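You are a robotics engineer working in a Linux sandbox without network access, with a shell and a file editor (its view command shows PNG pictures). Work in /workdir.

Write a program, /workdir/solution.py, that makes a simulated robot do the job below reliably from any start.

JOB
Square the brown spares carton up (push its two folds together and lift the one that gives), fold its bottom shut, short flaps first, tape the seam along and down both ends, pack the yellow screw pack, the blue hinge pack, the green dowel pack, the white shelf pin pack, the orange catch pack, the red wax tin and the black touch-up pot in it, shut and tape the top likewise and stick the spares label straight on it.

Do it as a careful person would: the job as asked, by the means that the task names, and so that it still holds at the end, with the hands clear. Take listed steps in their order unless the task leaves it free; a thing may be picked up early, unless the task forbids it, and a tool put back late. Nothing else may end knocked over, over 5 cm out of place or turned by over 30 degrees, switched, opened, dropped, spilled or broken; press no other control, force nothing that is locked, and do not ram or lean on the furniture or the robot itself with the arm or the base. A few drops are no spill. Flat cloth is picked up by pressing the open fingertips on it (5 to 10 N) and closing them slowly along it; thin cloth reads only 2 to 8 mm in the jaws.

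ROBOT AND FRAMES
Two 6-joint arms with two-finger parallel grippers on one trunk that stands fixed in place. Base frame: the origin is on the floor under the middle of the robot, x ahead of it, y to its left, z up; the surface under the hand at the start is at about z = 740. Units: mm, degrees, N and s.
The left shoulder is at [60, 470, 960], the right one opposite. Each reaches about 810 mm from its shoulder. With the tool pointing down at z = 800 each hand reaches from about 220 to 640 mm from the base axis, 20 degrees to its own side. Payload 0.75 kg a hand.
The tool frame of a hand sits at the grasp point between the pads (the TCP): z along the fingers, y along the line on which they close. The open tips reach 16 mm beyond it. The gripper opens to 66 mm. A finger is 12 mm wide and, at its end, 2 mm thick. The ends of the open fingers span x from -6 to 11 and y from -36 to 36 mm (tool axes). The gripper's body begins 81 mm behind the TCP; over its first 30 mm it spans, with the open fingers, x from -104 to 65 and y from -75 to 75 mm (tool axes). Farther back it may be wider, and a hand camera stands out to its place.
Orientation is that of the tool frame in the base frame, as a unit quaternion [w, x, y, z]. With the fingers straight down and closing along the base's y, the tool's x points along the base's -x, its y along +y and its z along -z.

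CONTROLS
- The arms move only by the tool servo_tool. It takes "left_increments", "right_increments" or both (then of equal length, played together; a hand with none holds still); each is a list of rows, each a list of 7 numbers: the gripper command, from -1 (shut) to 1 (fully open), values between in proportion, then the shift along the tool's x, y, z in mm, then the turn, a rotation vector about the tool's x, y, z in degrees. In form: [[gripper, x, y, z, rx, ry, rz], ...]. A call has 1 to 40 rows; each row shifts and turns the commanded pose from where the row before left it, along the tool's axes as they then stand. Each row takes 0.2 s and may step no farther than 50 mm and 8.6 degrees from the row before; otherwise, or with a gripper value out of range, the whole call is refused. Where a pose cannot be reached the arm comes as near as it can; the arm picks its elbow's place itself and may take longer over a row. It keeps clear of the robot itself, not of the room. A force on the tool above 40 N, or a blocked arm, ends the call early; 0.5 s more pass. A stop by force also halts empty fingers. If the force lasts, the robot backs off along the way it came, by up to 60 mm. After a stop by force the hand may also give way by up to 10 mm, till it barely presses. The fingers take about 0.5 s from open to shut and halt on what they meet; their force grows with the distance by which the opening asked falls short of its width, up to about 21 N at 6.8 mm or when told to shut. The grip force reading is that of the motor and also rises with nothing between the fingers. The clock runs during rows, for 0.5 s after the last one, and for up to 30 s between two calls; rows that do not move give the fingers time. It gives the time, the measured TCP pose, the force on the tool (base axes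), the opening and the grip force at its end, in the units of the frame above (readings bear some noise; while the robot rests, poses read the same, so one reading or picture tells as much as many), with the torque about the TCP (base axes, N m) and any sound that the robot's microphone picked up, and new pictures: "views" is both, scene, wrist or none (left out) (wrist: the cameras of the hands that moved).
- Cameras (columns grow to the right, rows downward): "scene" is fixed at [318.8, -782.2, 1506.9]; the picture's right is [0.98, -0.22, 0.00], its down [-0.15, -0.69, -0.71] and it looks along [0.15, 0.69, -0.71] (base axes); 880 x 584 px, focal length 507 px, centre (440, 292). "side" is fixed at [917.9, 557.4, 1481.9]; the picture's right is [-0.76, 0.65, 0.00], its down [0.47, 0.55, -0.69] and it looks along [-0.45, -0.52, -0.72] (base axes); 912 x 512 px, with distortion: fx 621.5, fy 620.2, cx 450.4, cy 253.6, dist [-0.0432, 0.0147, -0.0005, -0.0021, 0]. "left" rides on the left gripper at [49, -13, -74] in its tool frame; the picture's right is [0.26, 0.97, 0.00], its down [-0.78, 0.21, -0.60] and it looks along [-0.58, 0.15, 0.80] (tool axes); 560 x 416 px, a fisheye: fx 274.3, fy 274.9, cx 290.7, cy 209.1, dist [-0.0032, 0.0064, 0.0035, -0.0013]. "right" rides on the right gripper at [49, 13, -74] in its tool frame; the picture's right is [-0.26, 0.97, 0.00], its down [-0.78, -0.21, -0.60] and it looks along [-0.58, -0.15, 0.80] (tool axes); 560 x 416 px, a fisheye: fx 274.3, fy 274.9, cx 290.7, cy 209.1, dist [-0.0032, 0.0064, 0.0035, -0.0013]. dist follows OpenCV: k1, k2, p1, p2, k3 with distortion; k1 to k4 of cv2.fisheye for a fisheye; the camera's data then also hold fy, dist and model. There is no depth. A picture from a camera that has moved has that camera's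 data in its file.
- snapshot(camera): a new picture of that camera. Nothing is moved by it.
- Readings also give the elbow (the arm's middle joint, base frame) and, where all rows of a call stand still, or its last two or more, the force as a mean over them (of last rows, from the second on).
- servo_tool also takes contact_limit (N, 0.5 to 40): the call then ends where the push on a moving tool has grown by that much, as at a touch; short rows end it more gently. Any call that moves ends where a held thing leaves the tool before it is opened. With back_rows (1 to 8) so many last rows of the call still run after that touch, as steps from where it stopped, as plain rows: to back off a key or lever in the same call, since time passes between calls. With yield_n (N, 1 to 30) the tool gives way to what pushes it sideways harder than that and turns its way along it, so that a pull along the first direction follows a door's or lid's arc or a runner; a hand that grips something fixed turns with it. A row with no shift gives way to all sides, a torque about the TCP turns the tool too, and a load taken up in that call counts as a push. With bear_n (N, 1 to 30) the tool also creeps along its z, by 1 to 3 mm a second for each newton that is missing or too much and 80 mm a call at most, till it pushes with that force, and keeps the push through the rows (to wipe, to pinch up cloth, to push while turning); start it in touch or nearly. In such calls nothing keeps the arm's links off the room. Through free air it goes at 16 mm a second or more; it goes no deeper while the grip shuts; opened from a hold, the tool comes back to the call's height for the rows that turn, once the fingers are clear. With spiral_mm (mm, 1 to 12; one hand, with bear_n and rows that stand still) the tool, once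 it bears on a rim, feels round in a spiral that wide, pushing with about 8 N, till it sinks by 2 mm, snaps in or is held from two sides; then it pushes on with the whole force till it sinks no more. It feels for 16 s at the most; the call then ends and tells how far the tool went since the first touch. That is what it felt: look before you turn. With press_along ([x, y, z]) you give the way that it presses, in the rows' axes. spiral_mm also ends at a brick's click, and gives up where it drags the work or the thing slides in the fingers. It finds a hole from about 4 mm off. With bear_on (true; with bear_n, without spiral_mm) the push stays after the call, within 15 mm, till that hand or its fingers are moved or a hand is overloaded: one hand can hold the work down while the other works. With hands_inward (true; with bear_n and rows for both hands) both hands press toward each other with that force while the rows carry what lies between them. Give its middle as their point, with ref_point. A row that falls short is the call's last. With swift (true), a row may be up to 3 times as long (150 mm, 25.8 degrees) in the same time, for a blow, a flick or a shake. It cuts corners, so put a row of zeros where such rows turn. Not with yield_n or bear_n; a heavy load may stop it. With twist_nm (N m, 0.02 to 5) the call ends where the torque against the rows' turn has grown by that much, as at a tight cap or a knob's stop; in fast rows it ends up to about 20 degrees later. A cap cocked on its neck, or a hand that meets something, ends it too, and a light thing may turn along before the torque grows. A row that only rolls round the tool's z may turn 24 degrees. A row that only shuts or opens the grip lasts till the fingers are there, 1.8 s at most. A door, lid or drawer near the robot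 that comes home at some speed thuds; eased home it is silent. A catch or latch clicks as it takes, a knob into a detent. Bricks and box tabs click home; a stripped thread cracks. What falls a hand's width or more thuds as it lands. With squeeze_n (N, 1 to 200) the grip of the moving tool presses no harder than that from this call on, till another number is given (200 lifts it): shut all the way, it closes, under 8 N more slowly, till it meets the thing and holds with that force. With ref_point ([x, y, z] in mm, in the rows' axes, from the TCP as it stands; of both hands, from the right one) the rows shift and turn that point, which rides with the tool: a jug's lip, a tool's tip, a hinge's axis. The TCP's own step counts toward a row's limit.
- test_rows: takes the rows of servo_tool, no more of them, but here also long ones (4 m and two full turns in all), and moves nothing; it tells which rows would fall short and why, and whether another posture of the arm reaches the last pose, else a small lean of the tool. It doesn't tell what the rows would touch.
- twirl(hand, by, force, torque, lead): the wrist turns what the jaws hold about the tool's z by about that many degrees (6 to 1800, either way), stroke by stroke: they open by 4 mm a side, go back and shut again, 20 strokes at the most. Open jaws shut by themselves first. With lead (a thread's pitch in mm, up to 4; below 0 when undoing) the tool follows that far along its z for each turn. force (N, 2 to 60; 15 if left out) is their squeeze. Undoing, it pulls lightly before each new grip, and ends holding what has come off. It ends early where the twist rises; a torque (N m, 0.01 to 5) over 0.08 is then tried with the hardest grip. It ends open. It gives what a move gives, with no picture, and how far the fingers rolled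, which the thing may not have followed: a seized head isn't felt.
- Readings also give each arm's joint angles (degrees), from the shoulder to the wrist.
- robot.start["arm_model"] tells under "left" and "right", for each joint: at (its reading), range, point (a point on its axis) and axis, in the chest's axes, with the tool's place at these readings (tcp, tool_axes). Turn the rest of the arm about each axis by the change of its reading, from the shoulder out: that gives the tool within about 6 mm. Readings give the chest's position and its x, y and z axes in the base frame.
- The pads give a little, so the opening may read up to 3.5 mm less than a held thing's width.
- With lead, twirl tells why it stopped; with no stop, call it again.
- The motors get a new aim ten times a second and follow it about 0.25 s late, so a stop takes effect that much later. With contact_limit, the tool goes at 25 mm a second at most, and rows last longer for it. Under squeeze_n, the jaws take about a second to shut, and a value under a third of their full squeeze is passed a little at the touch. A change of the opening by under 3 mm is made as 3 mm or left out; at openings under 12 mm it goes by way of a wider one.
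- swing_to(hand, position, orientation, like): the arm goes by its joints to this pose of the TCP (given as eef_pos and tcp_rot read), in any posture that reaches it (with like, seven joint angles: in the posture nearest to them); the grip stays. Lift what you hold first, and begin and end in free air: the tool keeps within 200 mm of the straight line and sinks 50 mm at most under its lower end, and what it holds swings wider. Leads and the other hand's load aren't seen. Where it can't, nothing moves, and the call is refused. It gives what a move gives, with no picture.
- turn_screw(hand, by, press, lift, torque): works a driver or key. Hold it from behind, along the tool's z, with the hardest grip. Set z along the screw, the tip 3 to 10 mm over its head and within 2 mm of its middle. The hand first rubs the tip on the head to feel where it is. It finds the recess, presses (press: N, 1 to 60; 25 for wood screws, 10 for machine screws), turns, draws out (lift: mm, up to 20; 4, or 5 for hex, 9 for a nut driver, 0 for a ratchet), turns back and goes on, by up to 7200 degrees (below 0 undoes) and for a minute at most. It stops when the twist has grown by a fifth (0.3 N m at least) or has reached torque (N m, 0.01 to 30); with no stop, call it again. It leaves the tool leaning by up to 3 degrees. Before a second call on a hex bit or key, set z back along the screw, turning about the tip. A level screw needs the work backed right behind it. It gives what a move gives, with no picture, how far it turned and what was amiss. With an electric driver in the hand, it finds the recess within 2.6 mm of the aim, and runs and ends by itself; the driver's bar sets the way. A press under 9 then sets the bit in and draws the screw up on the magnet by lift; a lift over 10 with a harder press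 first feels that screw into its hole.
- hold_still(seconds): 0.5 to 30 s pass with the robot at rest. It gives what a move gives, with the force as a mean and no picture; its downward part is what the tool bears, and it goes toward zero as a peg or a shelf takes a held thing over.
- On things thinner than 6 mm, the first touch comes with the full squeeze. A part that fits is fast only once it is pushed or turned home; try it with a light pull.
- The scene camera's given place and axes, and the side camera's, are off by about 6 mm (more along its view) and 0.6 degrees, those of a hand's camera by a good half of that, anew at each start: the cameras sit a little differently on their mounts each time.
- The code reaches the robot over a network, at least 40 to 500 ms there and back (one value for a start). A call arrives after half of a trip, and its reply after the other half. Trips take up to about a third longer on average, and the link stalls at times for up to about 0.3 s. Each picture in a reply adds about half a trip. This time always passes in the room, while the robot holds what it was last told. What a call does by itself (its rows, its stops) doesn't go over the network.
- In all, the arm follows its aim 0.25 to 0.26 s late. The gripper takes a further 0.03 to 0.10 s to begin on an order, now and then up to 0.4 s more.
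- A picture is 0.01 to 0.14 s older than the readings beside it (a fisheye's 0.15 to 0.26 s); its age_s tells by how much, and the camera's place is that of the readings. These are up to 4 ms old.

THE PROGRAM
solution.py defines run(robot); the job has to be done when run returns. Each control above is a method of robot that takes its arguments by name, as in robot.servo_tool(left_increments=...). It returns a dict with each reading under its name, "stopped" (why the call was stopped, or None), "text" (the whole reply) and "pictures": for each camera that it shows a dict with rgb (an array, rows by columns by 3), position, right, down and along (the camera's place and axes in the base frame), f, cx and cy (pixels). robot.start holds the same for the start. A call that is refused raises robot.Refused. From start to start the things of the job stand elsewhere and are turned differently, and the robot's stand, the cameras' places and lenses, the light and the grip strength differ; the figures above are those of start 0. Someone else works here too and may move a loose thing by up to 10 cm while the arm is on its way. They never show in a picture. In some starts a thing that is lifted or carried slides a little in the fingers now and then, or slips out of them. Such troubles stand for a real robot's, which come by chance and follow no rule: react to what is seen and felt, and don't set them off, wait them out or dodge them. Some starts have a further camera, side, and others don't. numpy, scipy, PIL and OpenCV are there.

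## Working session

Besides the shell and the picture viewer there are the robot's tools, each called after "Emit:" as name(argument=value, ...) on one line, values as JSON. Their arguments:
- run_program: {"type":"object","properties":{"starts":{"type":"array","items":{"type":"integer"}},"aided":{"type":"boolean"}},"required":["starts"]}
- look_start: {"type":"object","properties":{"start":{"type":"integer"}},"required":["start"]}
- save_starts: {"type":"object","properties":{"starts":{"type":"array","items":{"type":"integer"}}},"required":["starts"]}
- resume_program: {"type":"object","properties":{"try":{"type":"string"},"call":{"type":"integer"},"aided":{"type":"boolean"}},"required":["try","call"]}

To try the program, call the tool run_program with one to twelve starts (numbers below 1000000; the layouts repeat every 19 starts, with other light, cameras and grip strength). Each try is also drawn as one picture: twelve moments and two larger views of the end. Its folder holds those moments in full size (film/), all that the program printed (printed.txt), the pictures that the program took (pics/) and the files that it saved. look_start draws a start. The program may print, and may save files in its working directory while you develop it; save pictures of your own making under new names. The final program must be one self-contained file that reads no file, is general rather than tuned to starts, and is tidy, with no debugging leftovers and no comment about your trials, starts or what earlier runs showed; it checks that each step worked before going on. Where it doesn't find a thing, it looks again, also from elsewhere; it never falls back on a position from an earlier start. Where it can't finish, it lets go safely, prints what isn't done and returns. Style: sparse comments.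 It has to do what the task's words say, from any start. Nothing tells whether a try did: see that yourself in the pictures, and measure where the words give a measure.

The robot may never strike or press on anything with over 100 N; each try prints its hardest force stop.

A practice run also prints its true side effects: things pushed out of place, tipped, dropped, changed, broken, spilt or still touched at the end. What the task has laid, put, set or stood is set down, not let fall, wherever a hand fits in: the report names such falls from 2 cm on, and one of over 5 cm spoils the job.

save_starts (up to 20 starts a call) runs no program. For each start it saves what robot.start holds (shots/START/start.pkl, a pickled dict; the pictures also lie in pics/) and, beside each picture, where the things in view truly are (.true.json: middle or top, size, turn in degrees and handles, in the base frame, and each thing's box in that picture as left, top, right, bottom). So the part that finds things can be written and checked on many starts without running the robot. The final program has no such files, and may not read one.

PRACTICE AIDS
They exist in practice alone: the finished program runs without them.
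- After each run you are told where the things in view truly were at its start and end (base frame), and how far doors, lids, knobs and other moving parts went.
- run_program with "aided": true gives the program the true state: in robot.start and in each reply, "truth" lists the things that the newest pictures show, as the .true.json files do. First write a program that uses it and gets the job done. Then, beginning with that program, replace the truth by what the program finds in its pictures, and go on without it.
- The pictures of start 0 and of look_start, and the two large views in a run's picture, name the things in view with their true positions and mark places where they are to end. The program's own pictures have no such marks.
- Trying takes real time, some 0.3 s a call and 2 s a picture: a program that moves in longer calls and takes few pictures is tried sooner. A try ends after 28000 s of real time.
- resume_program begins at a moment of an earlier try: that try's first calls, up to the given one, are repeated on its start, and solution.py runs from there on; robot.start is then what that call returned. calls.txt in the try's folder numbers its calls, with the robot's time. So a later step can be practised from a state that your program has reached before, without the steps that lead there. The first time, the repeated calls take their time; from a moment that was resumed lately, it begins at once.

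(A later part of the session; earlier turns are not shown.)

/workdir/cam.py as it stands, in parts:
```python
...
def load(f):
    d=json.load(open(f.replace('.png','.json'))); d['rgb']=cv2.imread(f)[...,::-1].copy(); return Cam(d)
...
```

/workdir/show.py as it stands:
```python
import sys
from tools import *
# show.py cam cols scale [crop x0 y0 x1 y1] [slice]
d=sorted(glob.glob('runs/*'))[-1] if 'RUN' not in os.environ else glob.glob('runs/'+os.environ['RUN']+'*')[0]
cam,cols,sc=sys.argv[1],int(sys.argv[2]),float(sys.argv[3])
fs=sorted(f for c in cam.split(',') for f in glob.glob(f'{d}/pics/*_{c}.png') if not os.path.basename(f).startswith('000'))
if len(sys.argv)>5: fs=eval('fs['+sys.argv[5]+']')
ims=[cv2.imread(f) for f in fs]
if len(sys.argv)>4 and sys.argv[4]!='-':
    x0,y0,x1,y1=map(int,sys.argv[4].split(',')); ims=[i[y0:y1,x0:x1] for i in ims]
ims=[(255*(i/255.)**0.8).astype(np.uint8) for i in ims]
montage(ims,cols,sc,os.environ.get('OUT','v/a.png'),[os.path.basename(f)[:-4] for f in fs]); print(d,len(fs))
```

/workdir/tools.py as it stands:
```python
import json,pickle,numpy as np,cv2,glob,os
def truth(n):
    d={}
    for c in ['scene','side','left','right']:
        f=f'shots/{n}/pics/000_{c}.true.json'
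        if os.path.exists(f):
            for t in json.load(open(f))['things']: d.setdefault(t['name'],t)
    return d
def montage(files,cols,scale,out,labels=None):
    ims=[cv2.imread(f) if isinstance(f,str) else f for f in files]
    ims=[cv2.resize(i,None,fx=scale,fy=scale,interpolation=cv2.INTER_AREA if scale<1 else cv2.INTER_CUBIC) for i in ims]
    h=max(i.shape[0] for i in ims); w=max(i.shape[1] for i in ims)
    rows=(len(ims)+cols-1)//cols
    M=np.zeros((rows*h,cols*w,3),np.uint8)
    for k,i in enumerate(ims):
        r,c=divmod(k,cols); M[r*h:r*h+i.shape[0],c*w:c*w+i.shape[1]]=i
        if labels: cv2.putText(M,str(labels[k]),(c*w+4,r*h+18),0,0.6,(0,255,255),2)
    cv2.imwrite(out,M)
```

Emit:
resume_program(try="runs/025_start0", call=42, aided=true)

```text
start 0: the program ran to its end; ended at 163 s after 5 calls; force stops 0; side effects: sp carton right is still touched; sp carton left is still touched; picture: runs/026_start0/film.png
truly, at the start (base frame, mm): brown spares carton middle [405.0, 20.0, 742.0], turned -95.0 degrees; yellow screw pack middle [386.0, 237.0, 766.0], turned -67.0 degrees; brown spares carton inside top [361.0, 23.0, 828.0], turned -95.0 degrees; blue hinge pack middle [354.0, 331.0, 762.0], turned -74.0 degrees; green dowel pack middle [462.0, 262.0, 769.0], turned -76.0 degrees; white shelf pin pack middle [430.0, 357.0, 764.0], turned -65.0 degrees; orange catch pack middle [538.0, 287.0, 763.0], turned -69.0 degrees; red wax tin middle [511.0, 384.0, 761.0], turned -71.0 degrees; black touch-up pot middle [612.0, 317.0, 769.0], turned -71.0 degrees; spares label middle [436.0, -502.0, 824.0], turned -90.0 degrees; brown spares carton back bottom flap middle [297.0, -141.0, 752.0], turned to 0.0 degrees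 (shut 90.0, open 0.0); brown spares carton back wall middle [390.0, -150.0, 752.0], turned to 178.0 degrees (shut 90.0, open 0.0); brown spares carton front bottom flap middle [312.0, 28.0, 742.0], turned to 0.0 degrees (shut 90.0, open 0.0); brown spares carton right bottom flap middle [297.0, -177.0, 745.0], turned to -0.0 degrees (shut 90.0, open 0.0); brown spares carton left bottom flap middle [319.0, 62.0, 749.0], turned to 0.0 degrees (shut 90.0, open 0.0); brown spares carton right wall middle [387.0, -185.0, 745.0], turned to 2.0 degrees (shut 90.0, open 0.0)
truly, at the end (base frame, mm): brown spares carton middle [409.0, 25.0, 836.0], turned -91.0 degrees; yellow screw pack middle [386.0, 238.0, 766.0], turned -68.0 degrees; brown spares carton inside top [415.0, 26.0, 933.0], turned -91.0 degrees; blue hinge pack middle [354.0, 331.0, 762.0], turned -75.0 degrees; green dowel pack middle [462.0, 262.0, 769.0], turned -77.0 degrees; white shelf pin pack middle [430.0, 357.0, 764.0], turned -66.0 degrees; orange catch pack middle [538.0, 287.0, 763.0], turned -70.0 degrees; red wax tin middle [511.0, 384.0, 761.0], turned -72.0 degrees; black touch-up pot middle [612.0, 317.0, 769.0], turned -72.0 degrees; spares label middle [436.0, -502.0, 824.0], turned -90.0 degrees; brown spares carton left wall middle [456.0, 146.0, 909.0], turned to 89.7 degrees (shut 90.0, open 0.0); brown spares carton right wall middle [451.0, -97.0, 913.0], turned to 89.7 degrees (shut 90.0, open 0.0); brown spares carton left bottom flap middle [379.0, 148.0, 955.0], turned to 1.3 degrees (shut 90.0, open 0.0); brown spares carton right bottom flap middle [373.0, -95.0, 958.0], turned to -0.0 degrees (shut 90.0, open 0.0); brown spares carton right top flap middle [528.0, -100.0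, 867.0], turned to -0.0 degrees (shut 90.0, open 0.0); brown spares carton left top flap middle [534.0, 144.0, 863.0], turned to 0.0 degrees (shut 90.0, open 0.0)
truly, parts that move: brown spares carton back bottom flap turns from 90 (shut) to 0 (open) degrees: 0 at the start, -0.4 to 0 on the way, -0.4 at the end; brown spares carton back wall turns from 90 (shut) to 0 (open) degrees: 178 at the start, 89.7 to 178 on the way, 89.7 at the end; brown spares carton front bottom flap turns from 90 (shut) to 0 (open) degrees: 0 at the start, 0 to 0 on the way, -0 at the end; brown spares carton right bottom flap turns from 90 (shut) to 0 (open) degrees: -0 at the start, -0 to -0 on the way, -0 at the end; brown spares carton left bottom flap turns from 90 (shut) to 0 (open) degrees: 0 at the start, 0 to 1.3 on the way, 1.3 at the end; brown spares carton right wall turns from 90 (shut) to 0 (open) degrees: 2 at the start, 2 to 90.3 on the way, 89.7 at the end; brown spares carton right top flap turns from 90 (shut) to 0 (open) degrees: -0 at the start, -0 to -0 on the way, -0 at the end; brown spares carton left wall turns from 90 (shut) to 0 (open) degrees: 84.9 at the start, 84.9 to 90.3 on the way, 89.7 at the end
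 l t152 p [487.  167.5 879.6] e [ 2.3  1.9 -3.4] F [ 7.7 11.6 -9.5] w 65.9
 r t152 p [ 481.7 -117.   880. ] e [ 1.9 -1.7 -3. ] F [  7.2 -10.2  -9.5] w 65.9
     ([488.0, 24.0, 752.0], -91.0, 1) bw:90 lbf:1 ltf:0 lw:90 rbf:-0 rtf:-0 rw:90
 l t154 p [487.3 167.3 894.7] e [ 2.6  1.7 -3.3] F [ 7.5 11.3 -9.4] w 65.9
 r t154 p [ 480.7 -117.4  895.2] e [ 0.9 -2.  -2.8] F [  7.  -10.1  -9.3] w 65.9
     ([488.0, 23.0, 767.0], -92.0, 1) bw:90 lbf:1 ltf:0 lw:90 rbf:-0 rtf:-0 rw:90
 l t157 p [481.5 166.9 915.8] e [ 1.2  1.3 -2.4] F [ 8.3 10.9 -8.2] w 65.9
 r t157 p [ 478.1 -118.1  916.4] e [ 2.6 -2.8 -2.5] F [  7.4 -10.   -8.3] w 65.9
     ([466.0, 23.0, 789.0], -91.0, 9) bw:90 lbf:1 ltf:0 lw:90 rbf:-0 rtf:-0 rw:90
 l t159 p [476.1 166.7 936. ] e [ 0.2  1.1 -1.7] F [ 9.  10.5 -7.5] w 65.9
 r t159 p [ 474.4 -118.1  937.7] e [ 3.2 -2.8 -1.3] F [ 8.6 -9.6 -7.5] w 65.9
     ([444.0, 23.0, 813.0], -91.0, 17) lbf:1 ltf:0 lw:90 rbf:-0 rtf:-0 rw:90
 l t162 p [471.2 167.9 947.1] e [ 0.9  2.3 -4.7] F [-2.1 15.6 -7.6] w 65.9
 r t162 p [ 467.5 -117.   950.2] e [ 1.5 -1.7 -4.1] F [ -3.1 -15.5  -7.3] w 65.9
     ([409.0, 25.0, 836.0], -91.0, 31) lbf:1 ltf:0 lw:90 rbf:-0 rtf:-0 rw:90
```

```bash
cd /workdir; python show.py right,left 5 0.5 - -10:
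```

```text
runs/026_start0 10
```

View /workdir/v/a.png

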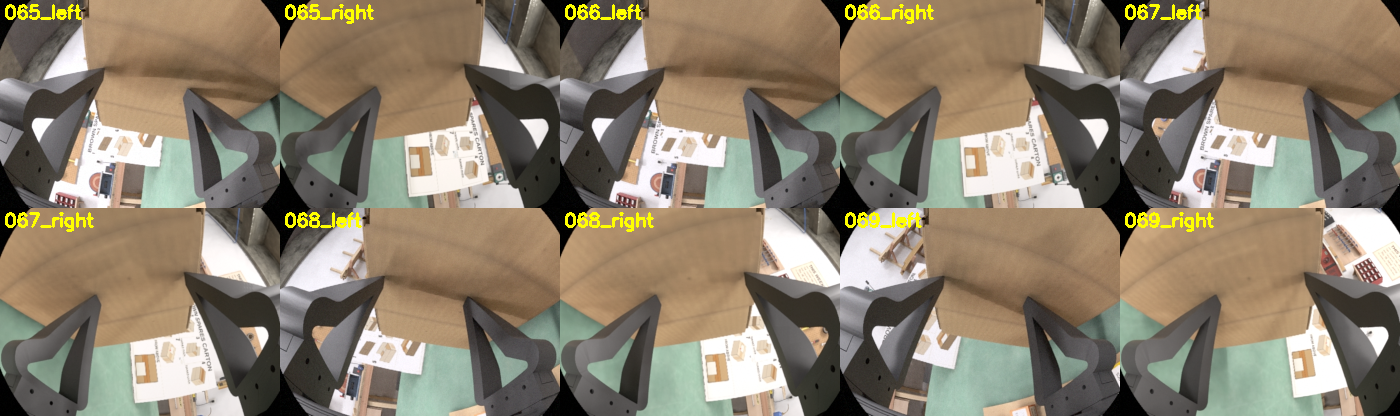

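```bash
cd /workdir; ls; cat core.py; cat chk.py; cat solution.py
```

```text
__pycache__
an1.py
an2.py
an3.py
an4.py
an5.py
an6.py
an7.py
ba.py
cam.py
chk.py
core.py
dev.py
kin.py
pics
runs
shots
show.py
solution.py
start0
tools.py
v
import numpy as np,pickle,glob
from scipy.spatial.transform import Rotation as Rot
from kin import unit,rot,q2R,R2q,frame
np.set_printoptions(precision=1,suppress=True,linewidth=200)
X,Y,Z=np.eye(3); HANDS=('left','right')
SH={'left':np.array([60,470,960.]),'right':np.array([60,-470,960.])}
SIGN={'left':np.array([-1,1,1,-1,1,-1.]),'right':np.ones(6)}
LO=np.array([-175,-104,2,-175,-105,-175.]);HI=np.array([175,70,178,175,126,175.])
UP,FORE,HAND,KINK=305.86,300.0,199.7,11.23
def sn(a): return np.sin(np.radians(a))
def cs(a): return np.cos(np.radians(a))
def fk(h,q):
    A=rot(Z,q[0]); t=q[1]+KINK; e=q[1]+q[2]
    w=SH[h]+A@[UP*sn(t)+FORE*sn(e),0,UP*cs(t)+FORE*cs(e)]
    R=A@rot(Y,e)@rot(Z,q[3])@rot(Y,q[4])@rot(Z,q[5])
    return w+R[:,2]*HAND,R
def ik(h,p,R,near=None):
    w=p-R[:,2]*HAND-SH[h]; az=np.degrees(np.arctan2(w[1],w[0])); r=np.hypot(w[0],w[1])
    c=(w@w-UP*UP-FORE*FORE)/(2*UP*FORE); e=np.arccos(np.clip(c,-1,1))
    q2=np.degrees(np.arctan2(r,w[2])-np.arctan2(FORE*np.sin(e),UP+FORE*np.cos(e)))-KINK; q4=np.degrees(e)+KINK
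    if c>1: q4=-(c-1)*1000
    M=(rot(Z,az)@rot(Y,q2+q4)).T@R
    q=np.r_[az,q2,q4,np.degrees([np.arctan2(M[1,2],M[0,2]),np.arccos(np.clip(M[2,2],-1,1)),np.arctan2(M[2,1],-M[2,0])])]
    if near is None: return q
    f=q*[1,1,1,1,-1,1]+[0,0,0,180,0,180]
    for k in(q,f): k[3:]=near[3:]+(k[3:]-near[3:]+180)%360-180
    return min((q,f),key=lambda k:np.abs(k-near).sum())
def margin(q): return min((q-LO).min(),(HI-q).min(),q[2]-KINK-8)
def tool(az=0,lean=0,roll=0): return rot(Z,az)@rot(Y,180-lean)@rot(Z,roll)
def rv(A,B): return Rot.from_matrix(A.T@B).as_rotvec(degrees=True)
def spin(v): return Rot.from_rotvec(v,degrees=True).as_matrix()
GIVE=np.array([0.78,0.27,0.24,0.9,0.8,1.5]); DRAG=np.array([0.2,0.48,0.42,0.05,0.05,0.35]); SAG=np.array([0,0.155,0.24,0.3,0.3,0])
def jac(h,q):
    A=rot(Z,q[0]); t=q[1]+KINK; e=q[1]+q[2]; el=SH[h]+A@[UP*sn(t),0,UP*cs(t)]; w=el+A@[FORE*sn(e),0,FORE*cs(e)]
    B=A@rot(Y,e); C=B@rot(Z,q[3]); D=C@rot(Y,q[4]); ax=np.array([Z,A[:,1],A[:,1],B[:,2],C[:,1],D[:,2]])
    return np.r_[np.cross(ax,w+D[:,2]*HAND-np.array([SH[h],SH[h],el,w,w,w])).T/1000,ax.T]
def weight(h,q):
    J=jac(h,q); R=fk(h,q)[1]; g=-8*Z; t=J.T@np.r_[g,np.cross(R@[-0.015,0,-0.11],g)]
    return t+[0,3.2*sn(q[1]+KINK)+1.05*sn(q[1]+q[2]),1.05*sn(q[1]+q[2]),0,0,0]
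class Arm:
    def __init__(s,h): s.h=h; s.dq=np.zeros(6); s.grip=1.; s.load=np.zeros(6); s.way=np.zeros(6); s.trim=np.zeros(6); s.drag=DRAG.copy()
    def read(s,r):
        h=s.h; s.q=ik(h,np.array(r[h+'_eef_pos']),q2R(r[h+'_tcp_rot']),np.array(r[h+'_joint angles'])[[0,1,3,4,5,6]]*SIGN[h])
        s.p,s.R=fk(h,s.q+s.dq); s.F=np.array(r.get(h+'_mean force',r[h+'_contact_force'])); s.w=r[h+'_width']
    def rebase(s): s.qc=s.q.copy(); s.qn=s.q.copy(); s.free=s.q.copy(); s.load=np.zeros(6); s.way=np.zeros(6); s.trim=np.zeros(6)
    @property
    def aim(s): return fk(s.h,s.qn+s.dq)
    def row(s,q,load):
        free=q+GIVE*(jac(s.h,q+s.dq).T@load); s.way=np.clip(s.way+(free-s.free)/0.15,-1,1); s.qn=q; s.free=free
        qc=free+s.drag*s.way-SAG*weight(s.h,q)+s.trim
        (pa,Ra),(pb,Rb)=fk(s.h,s.qc),fk(s.h,qc); s.qc=qc
        return [float(s.grip),*map(float,Ra.T@(pb-pa)),*map(float,rv(Ra,Rb))]
STATE=('free','qc','qn','grip','dq','load','way','trim','drag')
class Bot:
    def __init__(s,robot):
        s.r=robot; s.log=[]; s.arm={h:Arm(h) for h in HANDS}; s.L,s.R=s.arm['left'],s.arm['right']; s.T={}; s.now={}; s.take(robot.start)
        for a in s.arm.values(): a.rebase()
    def take(s,r):
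        if 'left_eef_pos' in r:
            s.last=r
            for a in s.arm.values(): a.read(r)
        if r.get('pictures') and 'truth' in r:
            s.now={t['name'].replace('brown spares carton ','').replace('brown spares ',''):t for t in r['truth']}; s.T.update(s.now)
        return r
    def note(s): s.log.append((s.last['t'],{h:{k:np.copy(getattr(m,k)) for k in STATE} for h,m in s.arm.items()},dict(s.T)))
    def sync(s,h,p=None,R=None):
        a=s.arm[h]; q=a.q if p is None else ik(h,np.array(p,float),R)-a.dq; p,R=fk(h,q)
        s.take(s.r.swing_to(hand=h,position=p.tolist(),orientation=R2q(R),like=np.insert(q*SIGN[h],2,0).tolist())); a.rebase(); a.qc=q.copy(); a.qn=q.copy(); a.free=q.copy(); s.note()
    def go(s,step=30,turn=7,hold=0,**kw):
        "waypoints (p, R, grip, force); None or missing keeps the last value"
        paths={h:kw.pop(h) for h in HANDS if h in kw}
        paths={h:(v if isinstance(v,list) else [v]) for h,v in paths.items()}
        rows={h:[] for h in paths}
        for i in range(max(len(v) for v in paths.values())):
            k=1; seg={}
            for h,v in paths.items():
                a=s.arm[h]; p,R,g,F=(tuple(v[min(i,len(v)-1)])+(None,)*3)[:4]; p0,R0=a.aim
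                p=p0 if p is None else np.array(p,float); R=R0 if R is None else R
                F=a.load if F is None else np.r_[F,np.zeros(6-len(F))]
                if g is not None: a.grip=g
                t=rv(R0,R); k=max(k,int(np.ceil(max(np.linalg.norm(p-p0)/step,np.linalg.norm(t)/min(turn,7),np.linalg.norm(F-a.load)/4)))); seg[h]=(p0,R0,p,t,a.load,F)
            for h,(p0,R0,p,t,F0,F) in seg.items():
                a=s.arm[h]; bad=None
                for j in range(1,k+1):
                    q=ik(h,p0+(p-p0)*j/k,R0@spin(t*j/k),a.qn+a.dq)-a.dq
                    if margin(q)<0 or np.abs(q-a.qn).max()>30: bad=q
                    a.trim=a.trim*np.exp(-np.abs(q-a.qn).max()/15); rows[h].append(a.row(q,F0+(F-F0)*j/k))
                a.load=F
                if bad is not None: print('UNREACH',h,p,bad)
        for h in rows: rows[h]+=[[float(s.arm[h].grip),0,0,0,0,0,0]]*hold
        return s.send(rows,**kw)
    def send(s,rows,views=None,**kw):
        N=len(next(iter(rows.values())))
        for a in range(0,N,40):
            k=dict(kw)
            if views and a+40>=N: k['views']=views
            r=s.take(s.r.servo_tool(**{h+'_increments':v[a:a+40] for h,v in rows.items()},**k))
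            if r['stopped']:
                print('STOP',r['stopped'][:100])
                for h in (HANDS if 'its limit' in r['stopped'] else rows): s.arm[h].rebase()
            s.note()
            if r['stopped']: break
        return r
    def to(s,tol=1.2,tries=3,**kw):
        "go, then correct what friction left"
        views=kw.pop('views',None); arms=[s.arm[h] for h in HANDS if h in kw]; r=s.go(**kw)
        for i in range(tries):
            off=[a for a in arms if np.linalg.norm(a.aim[0]-a.p)>tol]
            if not off or r['stopped']: break
            for a in off: a.trim=np.clip(a.trim+a.qn-a.q,-2,2)
            r=s.send({a.h:[a.row(a.qn,a.load),[float(a.grip),0,0,0,0,0,0]] for a in off})
        if views: s.look(views)
        return r
    def snap(s,c): return s.take(s.r.snapshot(camera=c))['pictures'][c]
    def look(s,c):
        for k in c.split(','): s.snap(k)
    def st(s,tag='',hands='lr'):
        for h,a in s.arm.items():
            if h[0] in hands: print(tag,h[0],'t%.0f'%s.last['t'],'p',a.p,'e',a.p-a.aim[0],'F',a.F,'w',a.w)
    def ang(s):
        T=s.now; c=T.get('carton')
        print('    ',c and (c['centre'],c['yaw'],c['tilt']),' '.join(''.join(w[0] for w in k.split())+':%.0f'%t['now'] for k,t in sorted(T.items()) if 'now' in t))
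    def save(s): pickle.dump(s.log,open('log.pkl','wb'))
DQ0={'left':np.array([0.25,-0.05,-0.07,-1.2,0.2,-2.13])*SIGN['left'],'right':np.array([1.8,-0.09,0.24,-4.,-1.56,-2.18])}
def begin(robot,run=None):
    b=Bot(robot)
    if run:
        L=pickle.load(open(glob.glob(f'/workdir/runs/{run}*/log.pkl')[0],'rb')); i=min(range(len(L)),key=lambda i:abs(L[i][0]-robot.start['t'])); b.log=L[:i+1]
        for h,a in b.arm.items():
            if isinstance(L[i][1][h],dict): a.__dict__.update(L[i][1][h])
            else: a.qc,a.grip,a.dq=L[i][1][h]; a.qn=a.qc.copy(); a.free=a.qc.copy()
        b.T={**L[i][2],**b.T}
    else:
        for h,a in b.arm.items(): a.dq=DQ0[h]
    b.take(robot.start); return b
from core import *
def hand(h,c,Rc,t,n0,w0,half,flip=1):
    sg=1 if h=='left' else -1
    z=Rc@[sg*cs(t),sn(t),0]; x=flip*Rc@[-sg*sn(t),cs(t),0]; R=frame(z,x=x)
    return c+Rc@[-sg*half,n0,w0]-R[:,2]*16,R
if __name__=='__main__':
  R0=rot(Z,-90)
  for h in HANDS:
    for flip in (1,-1):
        print(h,flip); q=None
        for c,a,t in (([480,20,828],0,25),([450,0,915],30,25),([400,-30,915],60,25),([370,-30,878],90,25)):
            q=ik(h,*hand(h,np.array(c),rot(Y,a)@R0,t,0,44,120,flip),q); print('   ',q,round(margin(q)))
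  for sense in (1,-1):
   for h in HANDS:
    for flip in (1,-1):
        print('turn2',sense,h,flip); q=None; out=[]
        for a,z,t in ((0,878,45),(45,915,25),(90,915,0),(135,915,-25),(180,790,-50)):
            q=ik(h,*hand(h,np.array([390,-30,z]),rot(Y,90+sense*a)@R0,t,0,0,120,flip),q); out.append(q.round())
        print('   ',*out)
import sys; sys.path.insert(0,'/workdir')
from core import *
from chk import hand
def run(robot):
    b=begin(robot,'025')
    R0=rot(Z,-91); c0=np.array([489,25,828.])
    def both(c,Rc,t,half,F=0,w0=40,g=1): return {h:(*hand(h,np.array(c,float),Rc,t,0,w0,half,-1),g,Rc[:,0]*F*sg) for h,sg in(('left',1),('right',-1))}
    for dx,dz,a in ((0,15,0),(0,30,0),(-10,50,8),(-20,70,16),(-35,87,30)):
        b.go(**both(c0+[dx,0,dz],rot(Y,a)@R0,25,126,12),step=6,turn=3,hold=2,views='both'); b.st(); b.ang()
    b.save()
```

View /workdir/start0/pics/000_scene.png

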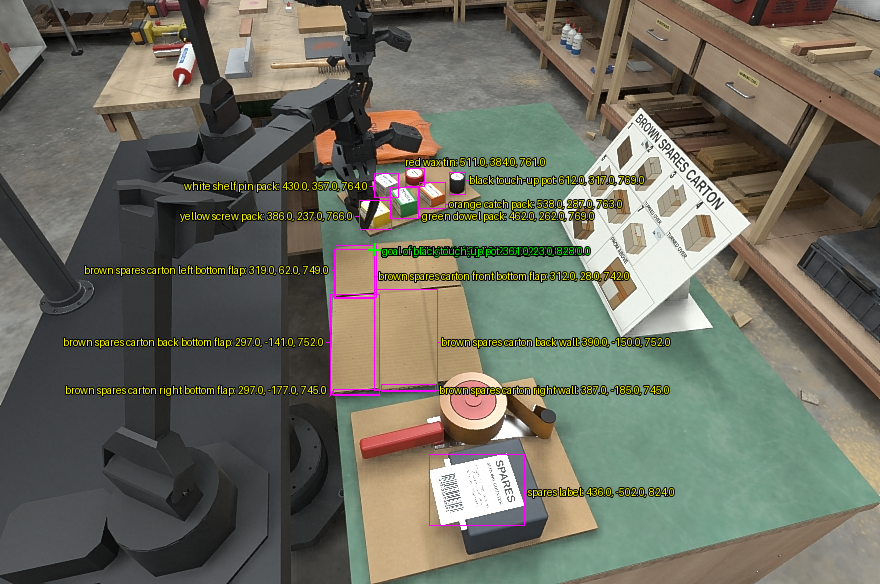

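```bash
cd /workdir; ls runs; cat runs/026_start0/calls.txt | tail -40; cat runs/026_start0/printed.txt; cat show.py tools.py; python -c "
import json;d=json.load(open('start0/pics/000_scene.true.json')) if __import__('os').path.exists('start0/pics/000_scene.true.json') else json.load(open('shots/0/pics/000_scene.true.json'))
for t in d if isinstance(d,list) else d['things']: print(t)"
```

```text
002_start1
003_start0
004_start0
005_start0
006_start0
007_start0
008_start0
009_start0
010_start0
011_start0
012_start0
013_start0
013_start4
014_start0
015_start0
016_start0
017_start0
018_start0
019_start0
020_start0
021_start0
022_start0
023_start0
024_start0
025_start0
026_start0
8 16.6 s servo_tool
9 17.9 s servo_tool
10 20.1 s servo_tool
11 24.2 s servo_tool
12 25.9 s servo_tool
13 27.2 s servo_tool
14 28.5 s servo_tool
15 29.7 s servo_tool
16 30.0 s snapshot
17 30.6 s snapshot
18 35.4 s servo_tool
19 40.5 s servo_tool
20 43.4 s servo_tool
21 46.5 s servo_tool
22 49.6 s servo_tool
23 52.7 s servo_tool
24 55.6 s servo_tool
25 58.7 s servo_tool
26 61.8 s servo_tool
27 70.1 s servo_tool
28 76.8 s servo_tool
29 92.7 s hold_still
30 99.2 s servo_tool
31 105.9 s servo_tool
32 111.0 s servo_tool
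33 114.9 s servo_tool
34 122.1 s servo_tool
35 128.0 s servo_tool
36 131.9 s servo_tool
37 141.0 s servo_tool
38 142.3 s servo_tool
39 143.5 s swing_to
40 144.6 s swing_to
41 146.5 s servo_tool
42 149.5 s servo_tool
43 151.7 s servo_tool
44 154.1 s servo_tool
45 156.7 s servo_tool
46 159.4 s servo_tool
47 162.2 s servo_tool
 l t152 p [487.  167.5 879.6] e [ 2.3  1.9 -3.4] F [ 7.7 11.6 -9.5] w 65.9
 r t152 p [ 481.7 -117.   880. ] e [ 1.9 -1.7 -3. ] F [  7.2 -10.2  -9.5] w 65.9
     ([488.0, 24.0, 752.0], -91.0, 1) bw:90 lbf:1 ltf:0 lw:90 rbf:-0 rtf:-0 rw:90
 l t154 p [487.3 167.3 894.7] e [ 2.6  1.7 -3.3] F [ 7.5 11.3 -9.4] w 65.9
 r t154 p [ 480.7 -117.4  895.2] e [ 0.9 -2.  -2.8] F [  7.  -10.1  -9.3] w 65.9
     ([488.0, 23.0, 767.0], -92.0, 1) bw:90 lbf:1 ltf:0 lw:90 rbf:-0 rtf:-0 rw:90
 l t157 p [481.5 166.9 915.8] e [ 1.2  1.3 -2.4] F [ 8.3 10.9 -8.2] w 65.9
 r t157 p [ 478.1 -118.1  916.4] e [ 2.6 -2.8 -2.5] F [  7.4 -10.   -8.3] w 65.9
     ([466.0, 23.0, 789.0], -91.0, 9) bw:90 lbf:1 ltf:0 lw:90 rbf:-0 rtf:-0 rw:90
 l t159 p [476.1 166.7 936. ] e [ 0.2  1.1 -1.7] F [ 9.  10.5 -7.5] w 65.9
 r t159 p [ 474.4 -118.1  937.7] e [ 3.2 -2.8 -1.3] F [ 8.6 -9.6 -7.5] w 65.9
     ([444.0, 23.0, 813.0], -91.0, 17) lbf:1 ltf:0 lw:90 rbf:-0 rtf:-0 rw:90
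 l t162 p [471.2 167.9 947.1] e [ 0.9  2.3 -4.7] F [-2.1 15.6 -7.6] w 65.9
 r t162 p [ 467.5 -117.   950.2] e [ 1.5 -1.7 -4.1] F [ -3.1 -15.5  -7.3] w 65.9
     ([409.0, 25.0, 836.0], -91.0, 31) lbf:1 ltf:0 lw:90 rbf:-0 rtf:-0 rw:90
import sys
from tools import *
# show.py cam cols scale [crop x0 y0 x1 y1] [slice]
d=sorted(glob.glob('runs/*'))[-1] if 'RUN' not in os.environ else glob.glob('runs/'+os.environ['RUN']+'*')[0]
cam,cols,sc=sys.argv[1],int(sys.argv[2]),float(sys.argv[3])
fs=sorted(f for c in cam.split(',') for f in glob.glob(f'{d}/pics/*_{c}.png') if not os.path.basename(f).startswith('000'))
if len(sys.argv)>5: fs=eval('fs['+sys.argv[5]+']')
ims=[cv2.imread(f) for f in fs]
if len(sys.argv)>4 and sys.argv[4]!='-':
    x0,y0,x1,y1=map(int,sys.argv[4].split(',')); ims=[i[y0:y1,x0:x1] for i in ims]
ims=[(255*(i/255.)**0.8).astype(np.uint8) for i in ims]
montage(ims,cols,sc,os.environ.get('OUT','v/a.png'),[os.path.basename(f)[:-4] for f in fs]); print(d,len(fs))
import json,pickle,numpy as np,cv2,glob,os
def truth(n):
    d={}
    for c in ['scene','side','left','right']:
        f=f'shots/{n}/pics/000_{c}.true.json'
        if os.path.exists(f):
            for t in json.load(open(f))['things']: d.setdefault(t['name'],t)
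    return d
def montage(files,cols,scale,out,labels=None):
    ims=[cv2.imread(f) if isinstance(f,str) else f for f in files]
    ims=[cv2.resize(i,None,fx=scale,fy=scale,interpolation=cv2.INTER_AREA if scale<1 else cv2.INTER_CUBIC) for i in ims]
    h=max(i.shape[0] for i in ims); w=max(i.shape[1] for i in ims)
    rows=(len(ims)+cols-1)//cols
    M=np.zeros((rows*h,cols*w,3),np.uint8)
    for k,i in enumerate(ims):
        r,c=divmod(k,cols); M[r*h:r*h+i.shape[0],c*w:c*w+i.shape[1]]=i
        if labels: cv2.putText(M,str(labels[k]),(c*w+4,r*h+18),0,0.6,(0,255,255),2)
    cv2.imwrite(out,M)
{'name': 'brown spares carton', 'centre': [405.0, 20.0, 742.0], 'size': [240.0, 101.0, 4.0], 'yaw': -95.0, 'tilt': 0, 'foot_top_z': [740.0, 743.0]}
{'name': 'yellow screw pack', 'centre': [386.0, 237.0, 766.0], 'size': [72.0, 48.0, 35.0], 'yaw': -67.0, 'tilt': 0, 'foot_top_z': [749.0, 784.0], 'box': [359, 200, 391, 229]}
{'name': 'brown spares carton inside', 'top': [361.0, 23.0, 828.0], 'size': [228.0, 158.0], 'yaw': -95.0}
{'name': 'blue hinge pack', 'centre': [354.0, 331.0, 762.0], 'size': [76.0, 44.0, 26.0], 'yaw': -74.0, 'tilt': 0, 'foot_top_z': [749.0, 775.0]}
{'name': 'green dowel pack', 'centre': [462.0, 262.0, 769.0], 'size': [68.0, 45.0, 40.0], 'yaw': -76.0, 'tilt': 0, 'foot_top_z': [749.0, 789.0], 'box': [390, 187, 418, 218]}
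{'name': 'white shelf pin pack', 'centre': [430.0, 357.0, 764.0], 'size': [56.0, 40.0, 30.0], 'yaw': -65.0, 'tilt': 0, 'foot_top_z': [749.0, 779.0], 'box': [374, 173, 398, 197]}
{'name': 'orange catch pack', 'centre': [538.0, 287.0, 763.0], 'size': [64.0, 40.0, 28.0], 'yaw': -69.0, 'tilt': 0, 'foot_top_z': [749.0, 777.0], 'box': [419, 182, 445, 208]}
{'name': 'red wax tin', 'centre': [511.0, 384.0, 761.0], 'size': [52.0, 52.0, 24.0], 'yaw': -71.0, 'tilt': 0, 'foot_top_z': [749.0, 773.0], 'box': [405, 168, 424, 186]}
{'name': 'black touch-up pot', 'centre': [612.0, 317.0, 769.0], 'size': [42.0, 42.0, 40.0], 'yaw': -71.0, 'tilt': 0, 'foot_top_z': [749.0, 789.0], 'box': [449, 172, 465, 194]}
{'name': 'spares label', 'centre': [436.0, -502.0, 824.0], 'size': [76.0, 114.0, 0.0], 'yaw': -90.0, 'tilt': 0, 'foot_top_z': [823.0, 825.0], 'box': [429, 454, 524, 525]}
{'name': 'brown spares carton back bottom flap', 'centre': [297.0, -141.0, 752.0], 'handles': [[258.0, -177.0, 752.0]], 'moves': 'turns', 'axis': [-0.09, -1.0, 0.0], 'pivot': [340.0, -145.0, 752.0], 'now': 0.0, 'shut_open': [90.0, 0.0], 'box': [330, 294, 379, 394]}
{'name': 'brown spares carton back wall', 'centre': [390.0, -150.0, 752.0], 'moves': 'turns', 'axis': [-1.0, 0.09, 0.0], 'pivot': [379.0, -269.0, 750.0], 'now': 178.0, 'shut_open': [90.0, 0.0], 'box': [374, 289, 437, 390]}
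{'name': 'brown spares carton front bottom flap', 'centre': [312.0, 28.0, 742.0], 'handles': [[280.0, 70.0, 742.0]], 'moves': 'turns', 'axis': [0.09, 1.0, 0.0], 'pivot': [355.0, 24.0, 742.0], 'now': 0.0, 'shut_open': [90.0, 0.0], 'box': [334, 249, 374, 298]}
{'name': 'brown spares carton right bottom flap', 'centre': [297.0, -177.0, 745.0], 'handles': [[265.0, -146.0, 744.0]], 'moves': 'turns', 'axis': [0.09, 1.0, -0.03], 'pivot': [340.0, -181.0, 745.0], 'now': -0.0, 'shut_open': [90.0, 0.0], 'box': [333, 389, 379, 395]}
{'name': 'brown spares carton left bottom flap', 'centre': [319.0, 62.0, 749.0], 'handles': [[281.0, 38.0, 750.0]], 'moves': 'turns', 'axis': [-0.09, -1.0, 0.03], 'pivot': [362.0, 59.0, 749.0], 'now': 0.0, 'shut_open': [90.0, 0.0], 'box': [335, 245, 376, 297]}
{'name': 'brown spares carton right wall', 'centre': [387.0, -185.0, 745.0], 'moves': 'turns', 'axis': [-1.0, 0.09, 0.0], 'pivot': [394.0, -100.0, 743.0], 'now': 2.0, 'shut_open': [90.0, 0.0], 'box': [381, 384, 435, 391]}
```

```bash
cd /workdir; for r in 007 008 009 010; do echo == $r; ls runs/${r}*; cut -c1-170 runs/${r}*/printed.txt | head -24; done
```

```text
== 007
calls.txt
film
film.png
log.pkl
pics
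printed.txt
solution.py
 r t6 p [ 335.6 -380.8  776.4] e [-2.4  5.2  0.4] er [1.  0.3 0.5] F [-4.2 -1.6  3.6] w 53.0
    tape gun board:[440.0, -432.0, 744.0] y-90.0 t0 | red carton tape gun:[438.0, -363.0, 778.0] y2.0 t0 h[[345.0, -384.0, 778.0]]
 r t9 p [ 336.  -381.5  776.5] e [-2.   4.5  0.5] er [0.9 0.  0. ] F [-3.  -1.2  3.6] w 24.3
    red carton tape gun:[438.0, -359.0, 778.0] y-1.0 t0 h[[344.0, -375.0, 778.0]]
33.496356601044766
 r t12 p [ 357.4 -384.5  844.5] e [-1.8  1.  -4.8] er [ 0.5  0.9 -0.6] F [ 8.8  0.5 -5.9] w 21.9
    red carton tape gun:[456.0, -341.0, 817.0] y9.0 t17 h[[370.0, -372.0, 844.0]]
36.669421772496264
 r t15 p [ 383.3 -384.6  896.7] e [-6.9 -0.2 -9.9] er [0.3 1.8 0. ] F [ 0.7  0.4 -8.1] w 21.8
    red carton tape gun:[477.0, -345.0, 846.0] y7.0 t31 h[[399.0, -372.0, 895.0]]
42.30689166138234
 r t18 p [ 425.3 -383.6  939.9] e [ -9.7  -0.8 -13.9] er [0.1 2.2 0.3] F [ 0.8  0.3 -6.1] w 21.8
    red carton tape gun:[507.0, -346.0, 869.0] y5.0 t45 h[[443.0, -368.0, 935.0]]
68.4608065894531
 r t21 p [ 483.4 -379.6  982.1] e [-7.1  1.3 -5.8] er [0.8 0.7 0.2] F [-9.3 -1.  -4.4] w 21.8
    red carton tape gun:[544.0, -355.0, 888.0] y0.0 t62 h[[501.0, -372.0, 972.0]]
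59.07683142877695
 r t24 p [ 523.3 -378.6 1007.6] e [-8.3  0.8 -9.5] er [ 0.8  1.5 -0.2] F [-11.9  -1.6  -8.1] w 21.8
    red carton tape gun:[564.0, -361.0, 902.0] y-7.0 t74 h[[539.0, -375.0, 993.0]]
-99
 r t27 p [ 595.9 -376.8 1047.9] e [-22.1  -0.4 -20.2] er [ 1.1 -3.3 -0.1] F [-9.8 -0.8 -7.3] w 21.8
    red carton tape gun:[613.0, -360.0, 944.0] y-38.0 t87 h[[609.0, -373.0, 1038.0]]
== 008
calls.txt
film
film.png
pics
printed.txt
solution.py
 r t32 p [ 396.3 -138.8 1040.2] e [-3.7 -4.  -5.2] er [-0.7  0.9  0.3] F [-9.9 -8.2 -8.3] w 21.8
    red carton tape gun:[401.0, -86.0, 932.0] y97.0 t91 h[[405.0, -129.0, 1017.0]]
STOP stopped in row 7 (right hand): the force on the tool changed by as much as was asked; the commanded pose now lies on the row's line, as far along as the tool got
 r t35 p [ 398.9 -135.  1021.7] e [0. 0. 0.] er [0. 0. 0.] F [-2.5 -1.4 -1.9] w 21.8
    red carton tape gun:[404.0, -79.0, 916.0] y94.0 t90 h[[408.0, -125.0, 999.0]]
783.8628610016725
 r t37 p [ 398.7 -135.7 1022. ] e [-1.3 -0.9  2.7] er [ 0.2  0.4 -0.1] F [-7.9 -6.6 -2.9] w 21.8
    red carton tape gun:[404.0, -81.0, 915.0] y95.0 t90 h[[407.0, -125.0, 999.0]]
Traceback (most recent call last):
  File "solution.py", line 12, in run
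    b.go(right=P([400,y,z],20),step=5,hold=2,views='both'); b.st(h); tr(b,'carton tape','back wall'); print(b.last['right_ft_torque'],b.truth['back wall']['centre'])
                                                                                                                                      ~~~~~~~^^^^^^^^^^^^^
KeyError: 'back wall'
== 009
calls.txt
film
film.png
log.pkl
pics
printed.txt
solution.py
 r t36 p [ 401.7 -134.3 1020.5] e [ 1.7  0.5 17.1] er [ 1.9 -1.  -0.8] F [ 5.5  3.4 13.2] w 21.8
    red carton tape gun:[409.0, -76.0, 916.0] y91.0 t89 h[[410.0, -123.0, 998.0]]
    T [-7. 24. -5.] [405.0, 20.0, 742.0]
 r t40 p [ 399.8 -158.  1013.7] e [-0.2  6.8 10.3] er [ 1.8 -0.7 -0.2] F [6.5 6.  7.9] w 22.7
    red carton tape gun:[407.0, -92.0, 915.0] y90.0 t88 h[[409.0, -147.0, 993.0]]
    T [ 56.  -8. -14.] [405.0, 20.0, 742.0]
 r t44 p [ 398.4 -186.6 1013. ] e [-1.6  8.2  9.6] er [ 1.9 -0.5 -0.3] F [6.4 6.3 7.5] w 22.9
    red carton tape gun:[405.0, -120.0, 915.0] y90.0 t87 h[[407.0, -176.0, 992.0]]
    T [ 63.  -6. -12.] [405.0, 19.0, 746.0]
 r t47 p [ 399.4 -217.7 1012.5] e [-0.6  7.1  9.1] er [ 1.9 -0.6 -0.3] F [6.6 5.4 8.2] w 22.9
    red carton tape gun:[406.0, -152.0, 914.0] y90.0 t88 h[[408.0, -208.0, 991.0]]
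    T [ 56.  -7. -11.] [405.0, 19.0, 746.0]
 r t51 p [ 400.1 -247.9 1011.7] e [0.1 6.9 8.3] er [ 1.8 -0.6 -0.3] F [6.9 4.9 6.7] w 22.9
    red carton tape gun:[407.0, -184.0, 913.0] y90.0 t88 h[[409.0, -239.0, 990.0]]
    T [ 52. -11. -14.] [405.0, 19.0, 746.0]
 r t54 p [ 393.4 -254.7 1019.9] e [-6.6  0.1 -8.5] er [0.  1.5 0.7] F [-2.6 -0.4 -8.1] w 21.8
    red carton tape gun:[398.0, -203.0, 912.0] y96.0 t90 h[[402.0, -247.0, 996.0]]
    T [-10. -10.   6.] [405.0, 19.0, 746.0]
 r t58 p [ 396.3 -256.2 1050.1] e [ -3.7  -1.4 -13.3] er [-0.1  1.9  0.6] F [-0.2  0.2 -9.8] w 21.8
    red carton tape gun:[401.0, -206.0, 941.0] y97.0 t90 h[[405.0, -249.0, 1026.0]]
    T [-9. -7. 10.] [405.0, 20.0, 742.0]
 r t69 p [ 399.9 -104.4  997.9] e [ -0.1 -19.5   6.6] er [ 6.   0.5 -0. ] F [ -8.9 -12.9  -7.3] w 21.8
    red carton tape gun:[409.0, -131.0, 889.0] y-88.0 t90 h[[409.0, -107.0, 981.0]]
    T [31. -1. -1.] [405.0, 20.0, 742.0]
== 010
calls.txt
film
film.png
log.pkl
pics
printed.txt
solution.py
 r t34 p [ 378.6  -92.2 1028.1] e [ -1.4 -43.3  14.4] er [11.1  0.4 -0.1] F [-4.7 -6.4 -5.3] w 21.8
    red carton tape gun:[385.0, -109.0, 915.0] y-93.0 t92 h[[387.0, -93.0, 1009.0]]
    T [15.  8. -5.] [405.0, 20.0, 742.0]
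 r t38 p [381.8 -88.8 988.3] e [  1.8 -39.9   9.6] er [10.2  0.7 -0.1] F [15.1 20.1  4. ] w 21.8
    red carton tape gun:[389.0, -107.0, 876.0] y-93.0 t92 h[[391.0, -90.0, 969.0]]
    T [-41.  19.   4.] [405.0, 19.0, 746.0]
 r t41 p [382.4 -87.  978.5] e [  2.4 -38.1  14.8] er [10.4  0.2 -0.1] F [12.4 16.7  5.9] w 22.2
    red carton tape gun:[391.0, -112.0, 869.0] y-90.0 t91 h[[392.0, -88.0, 961.0]]
    T [-66.   6.   9.] [405.0, 19.0, 746.0]
 r t44 p [381.3 -84.6 971.3] e [  1.3 -35.7  17.6] er [10.5  0.  -0. ] F [ 9.  12.5  5.5] w 22.9
    red carton tape gun:[392.0, -114.0, 863.0] y-88.0 t90 h[[391.0, -86.0, 954.0]]
    T [-77.  -3.  10.] [405.0, 19.0, 746.0]
 r t50 p [ 378.5 -172.1 1007.9] e [ -1.5 -39.4  12.8] er [11.4 -1.   0.7] F [ 3.8  5.8 15.8] w 23.4
    red carton tape gun:[392.0, -165.0, 894.0] y-76.0 t89 h[[390.0, -169.0, 989.0]]
    T [-150.   37.  -15.] [405.0, 19.0, 746.0]
 r t56 p [ 386.1 -245.8 1018.4] e [  6.1 -37.7  12.8] er [13.3 -3.5  0.1] F [ 4.7  2.4 26.9] w 23.0
    red carton tape gun:[395.0, -209.0, 908.0] y83.0 t88 h[[395.0, -240.0, 998.0]]
    T [-77.  15.  -4.] [405.0, 19.0, 746.0]
 r t62 p [ 387.5 -303.6 1000.1] e [  7.5 -38.4  -5.1] er [13.3 -2.7 -0.6] F [ 3.8  0.1 17.9] w 23.0
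    red carton tape gun:[394.0, -242.0, 911.0] y89.0 t87 h[[395.0, -300.0, 986.0]]
    T [46.  3. -3.] [405.0, 19.0, 746.0]
 r t66 p [ 375.1 -317.7 1027.7] e [ -4.9 -52.5 -35.5] er [11.   1.8  0.5] F [  0.3   0.8 -10.5] w 21.8
    red carton tape gun:[378.0, -270.0, 928.0] y97.0 t90 h[[383.0, -315.0, 1012.0]]
    T [-12. -10.   2.] [405.0, 20.0, 742.0]
```

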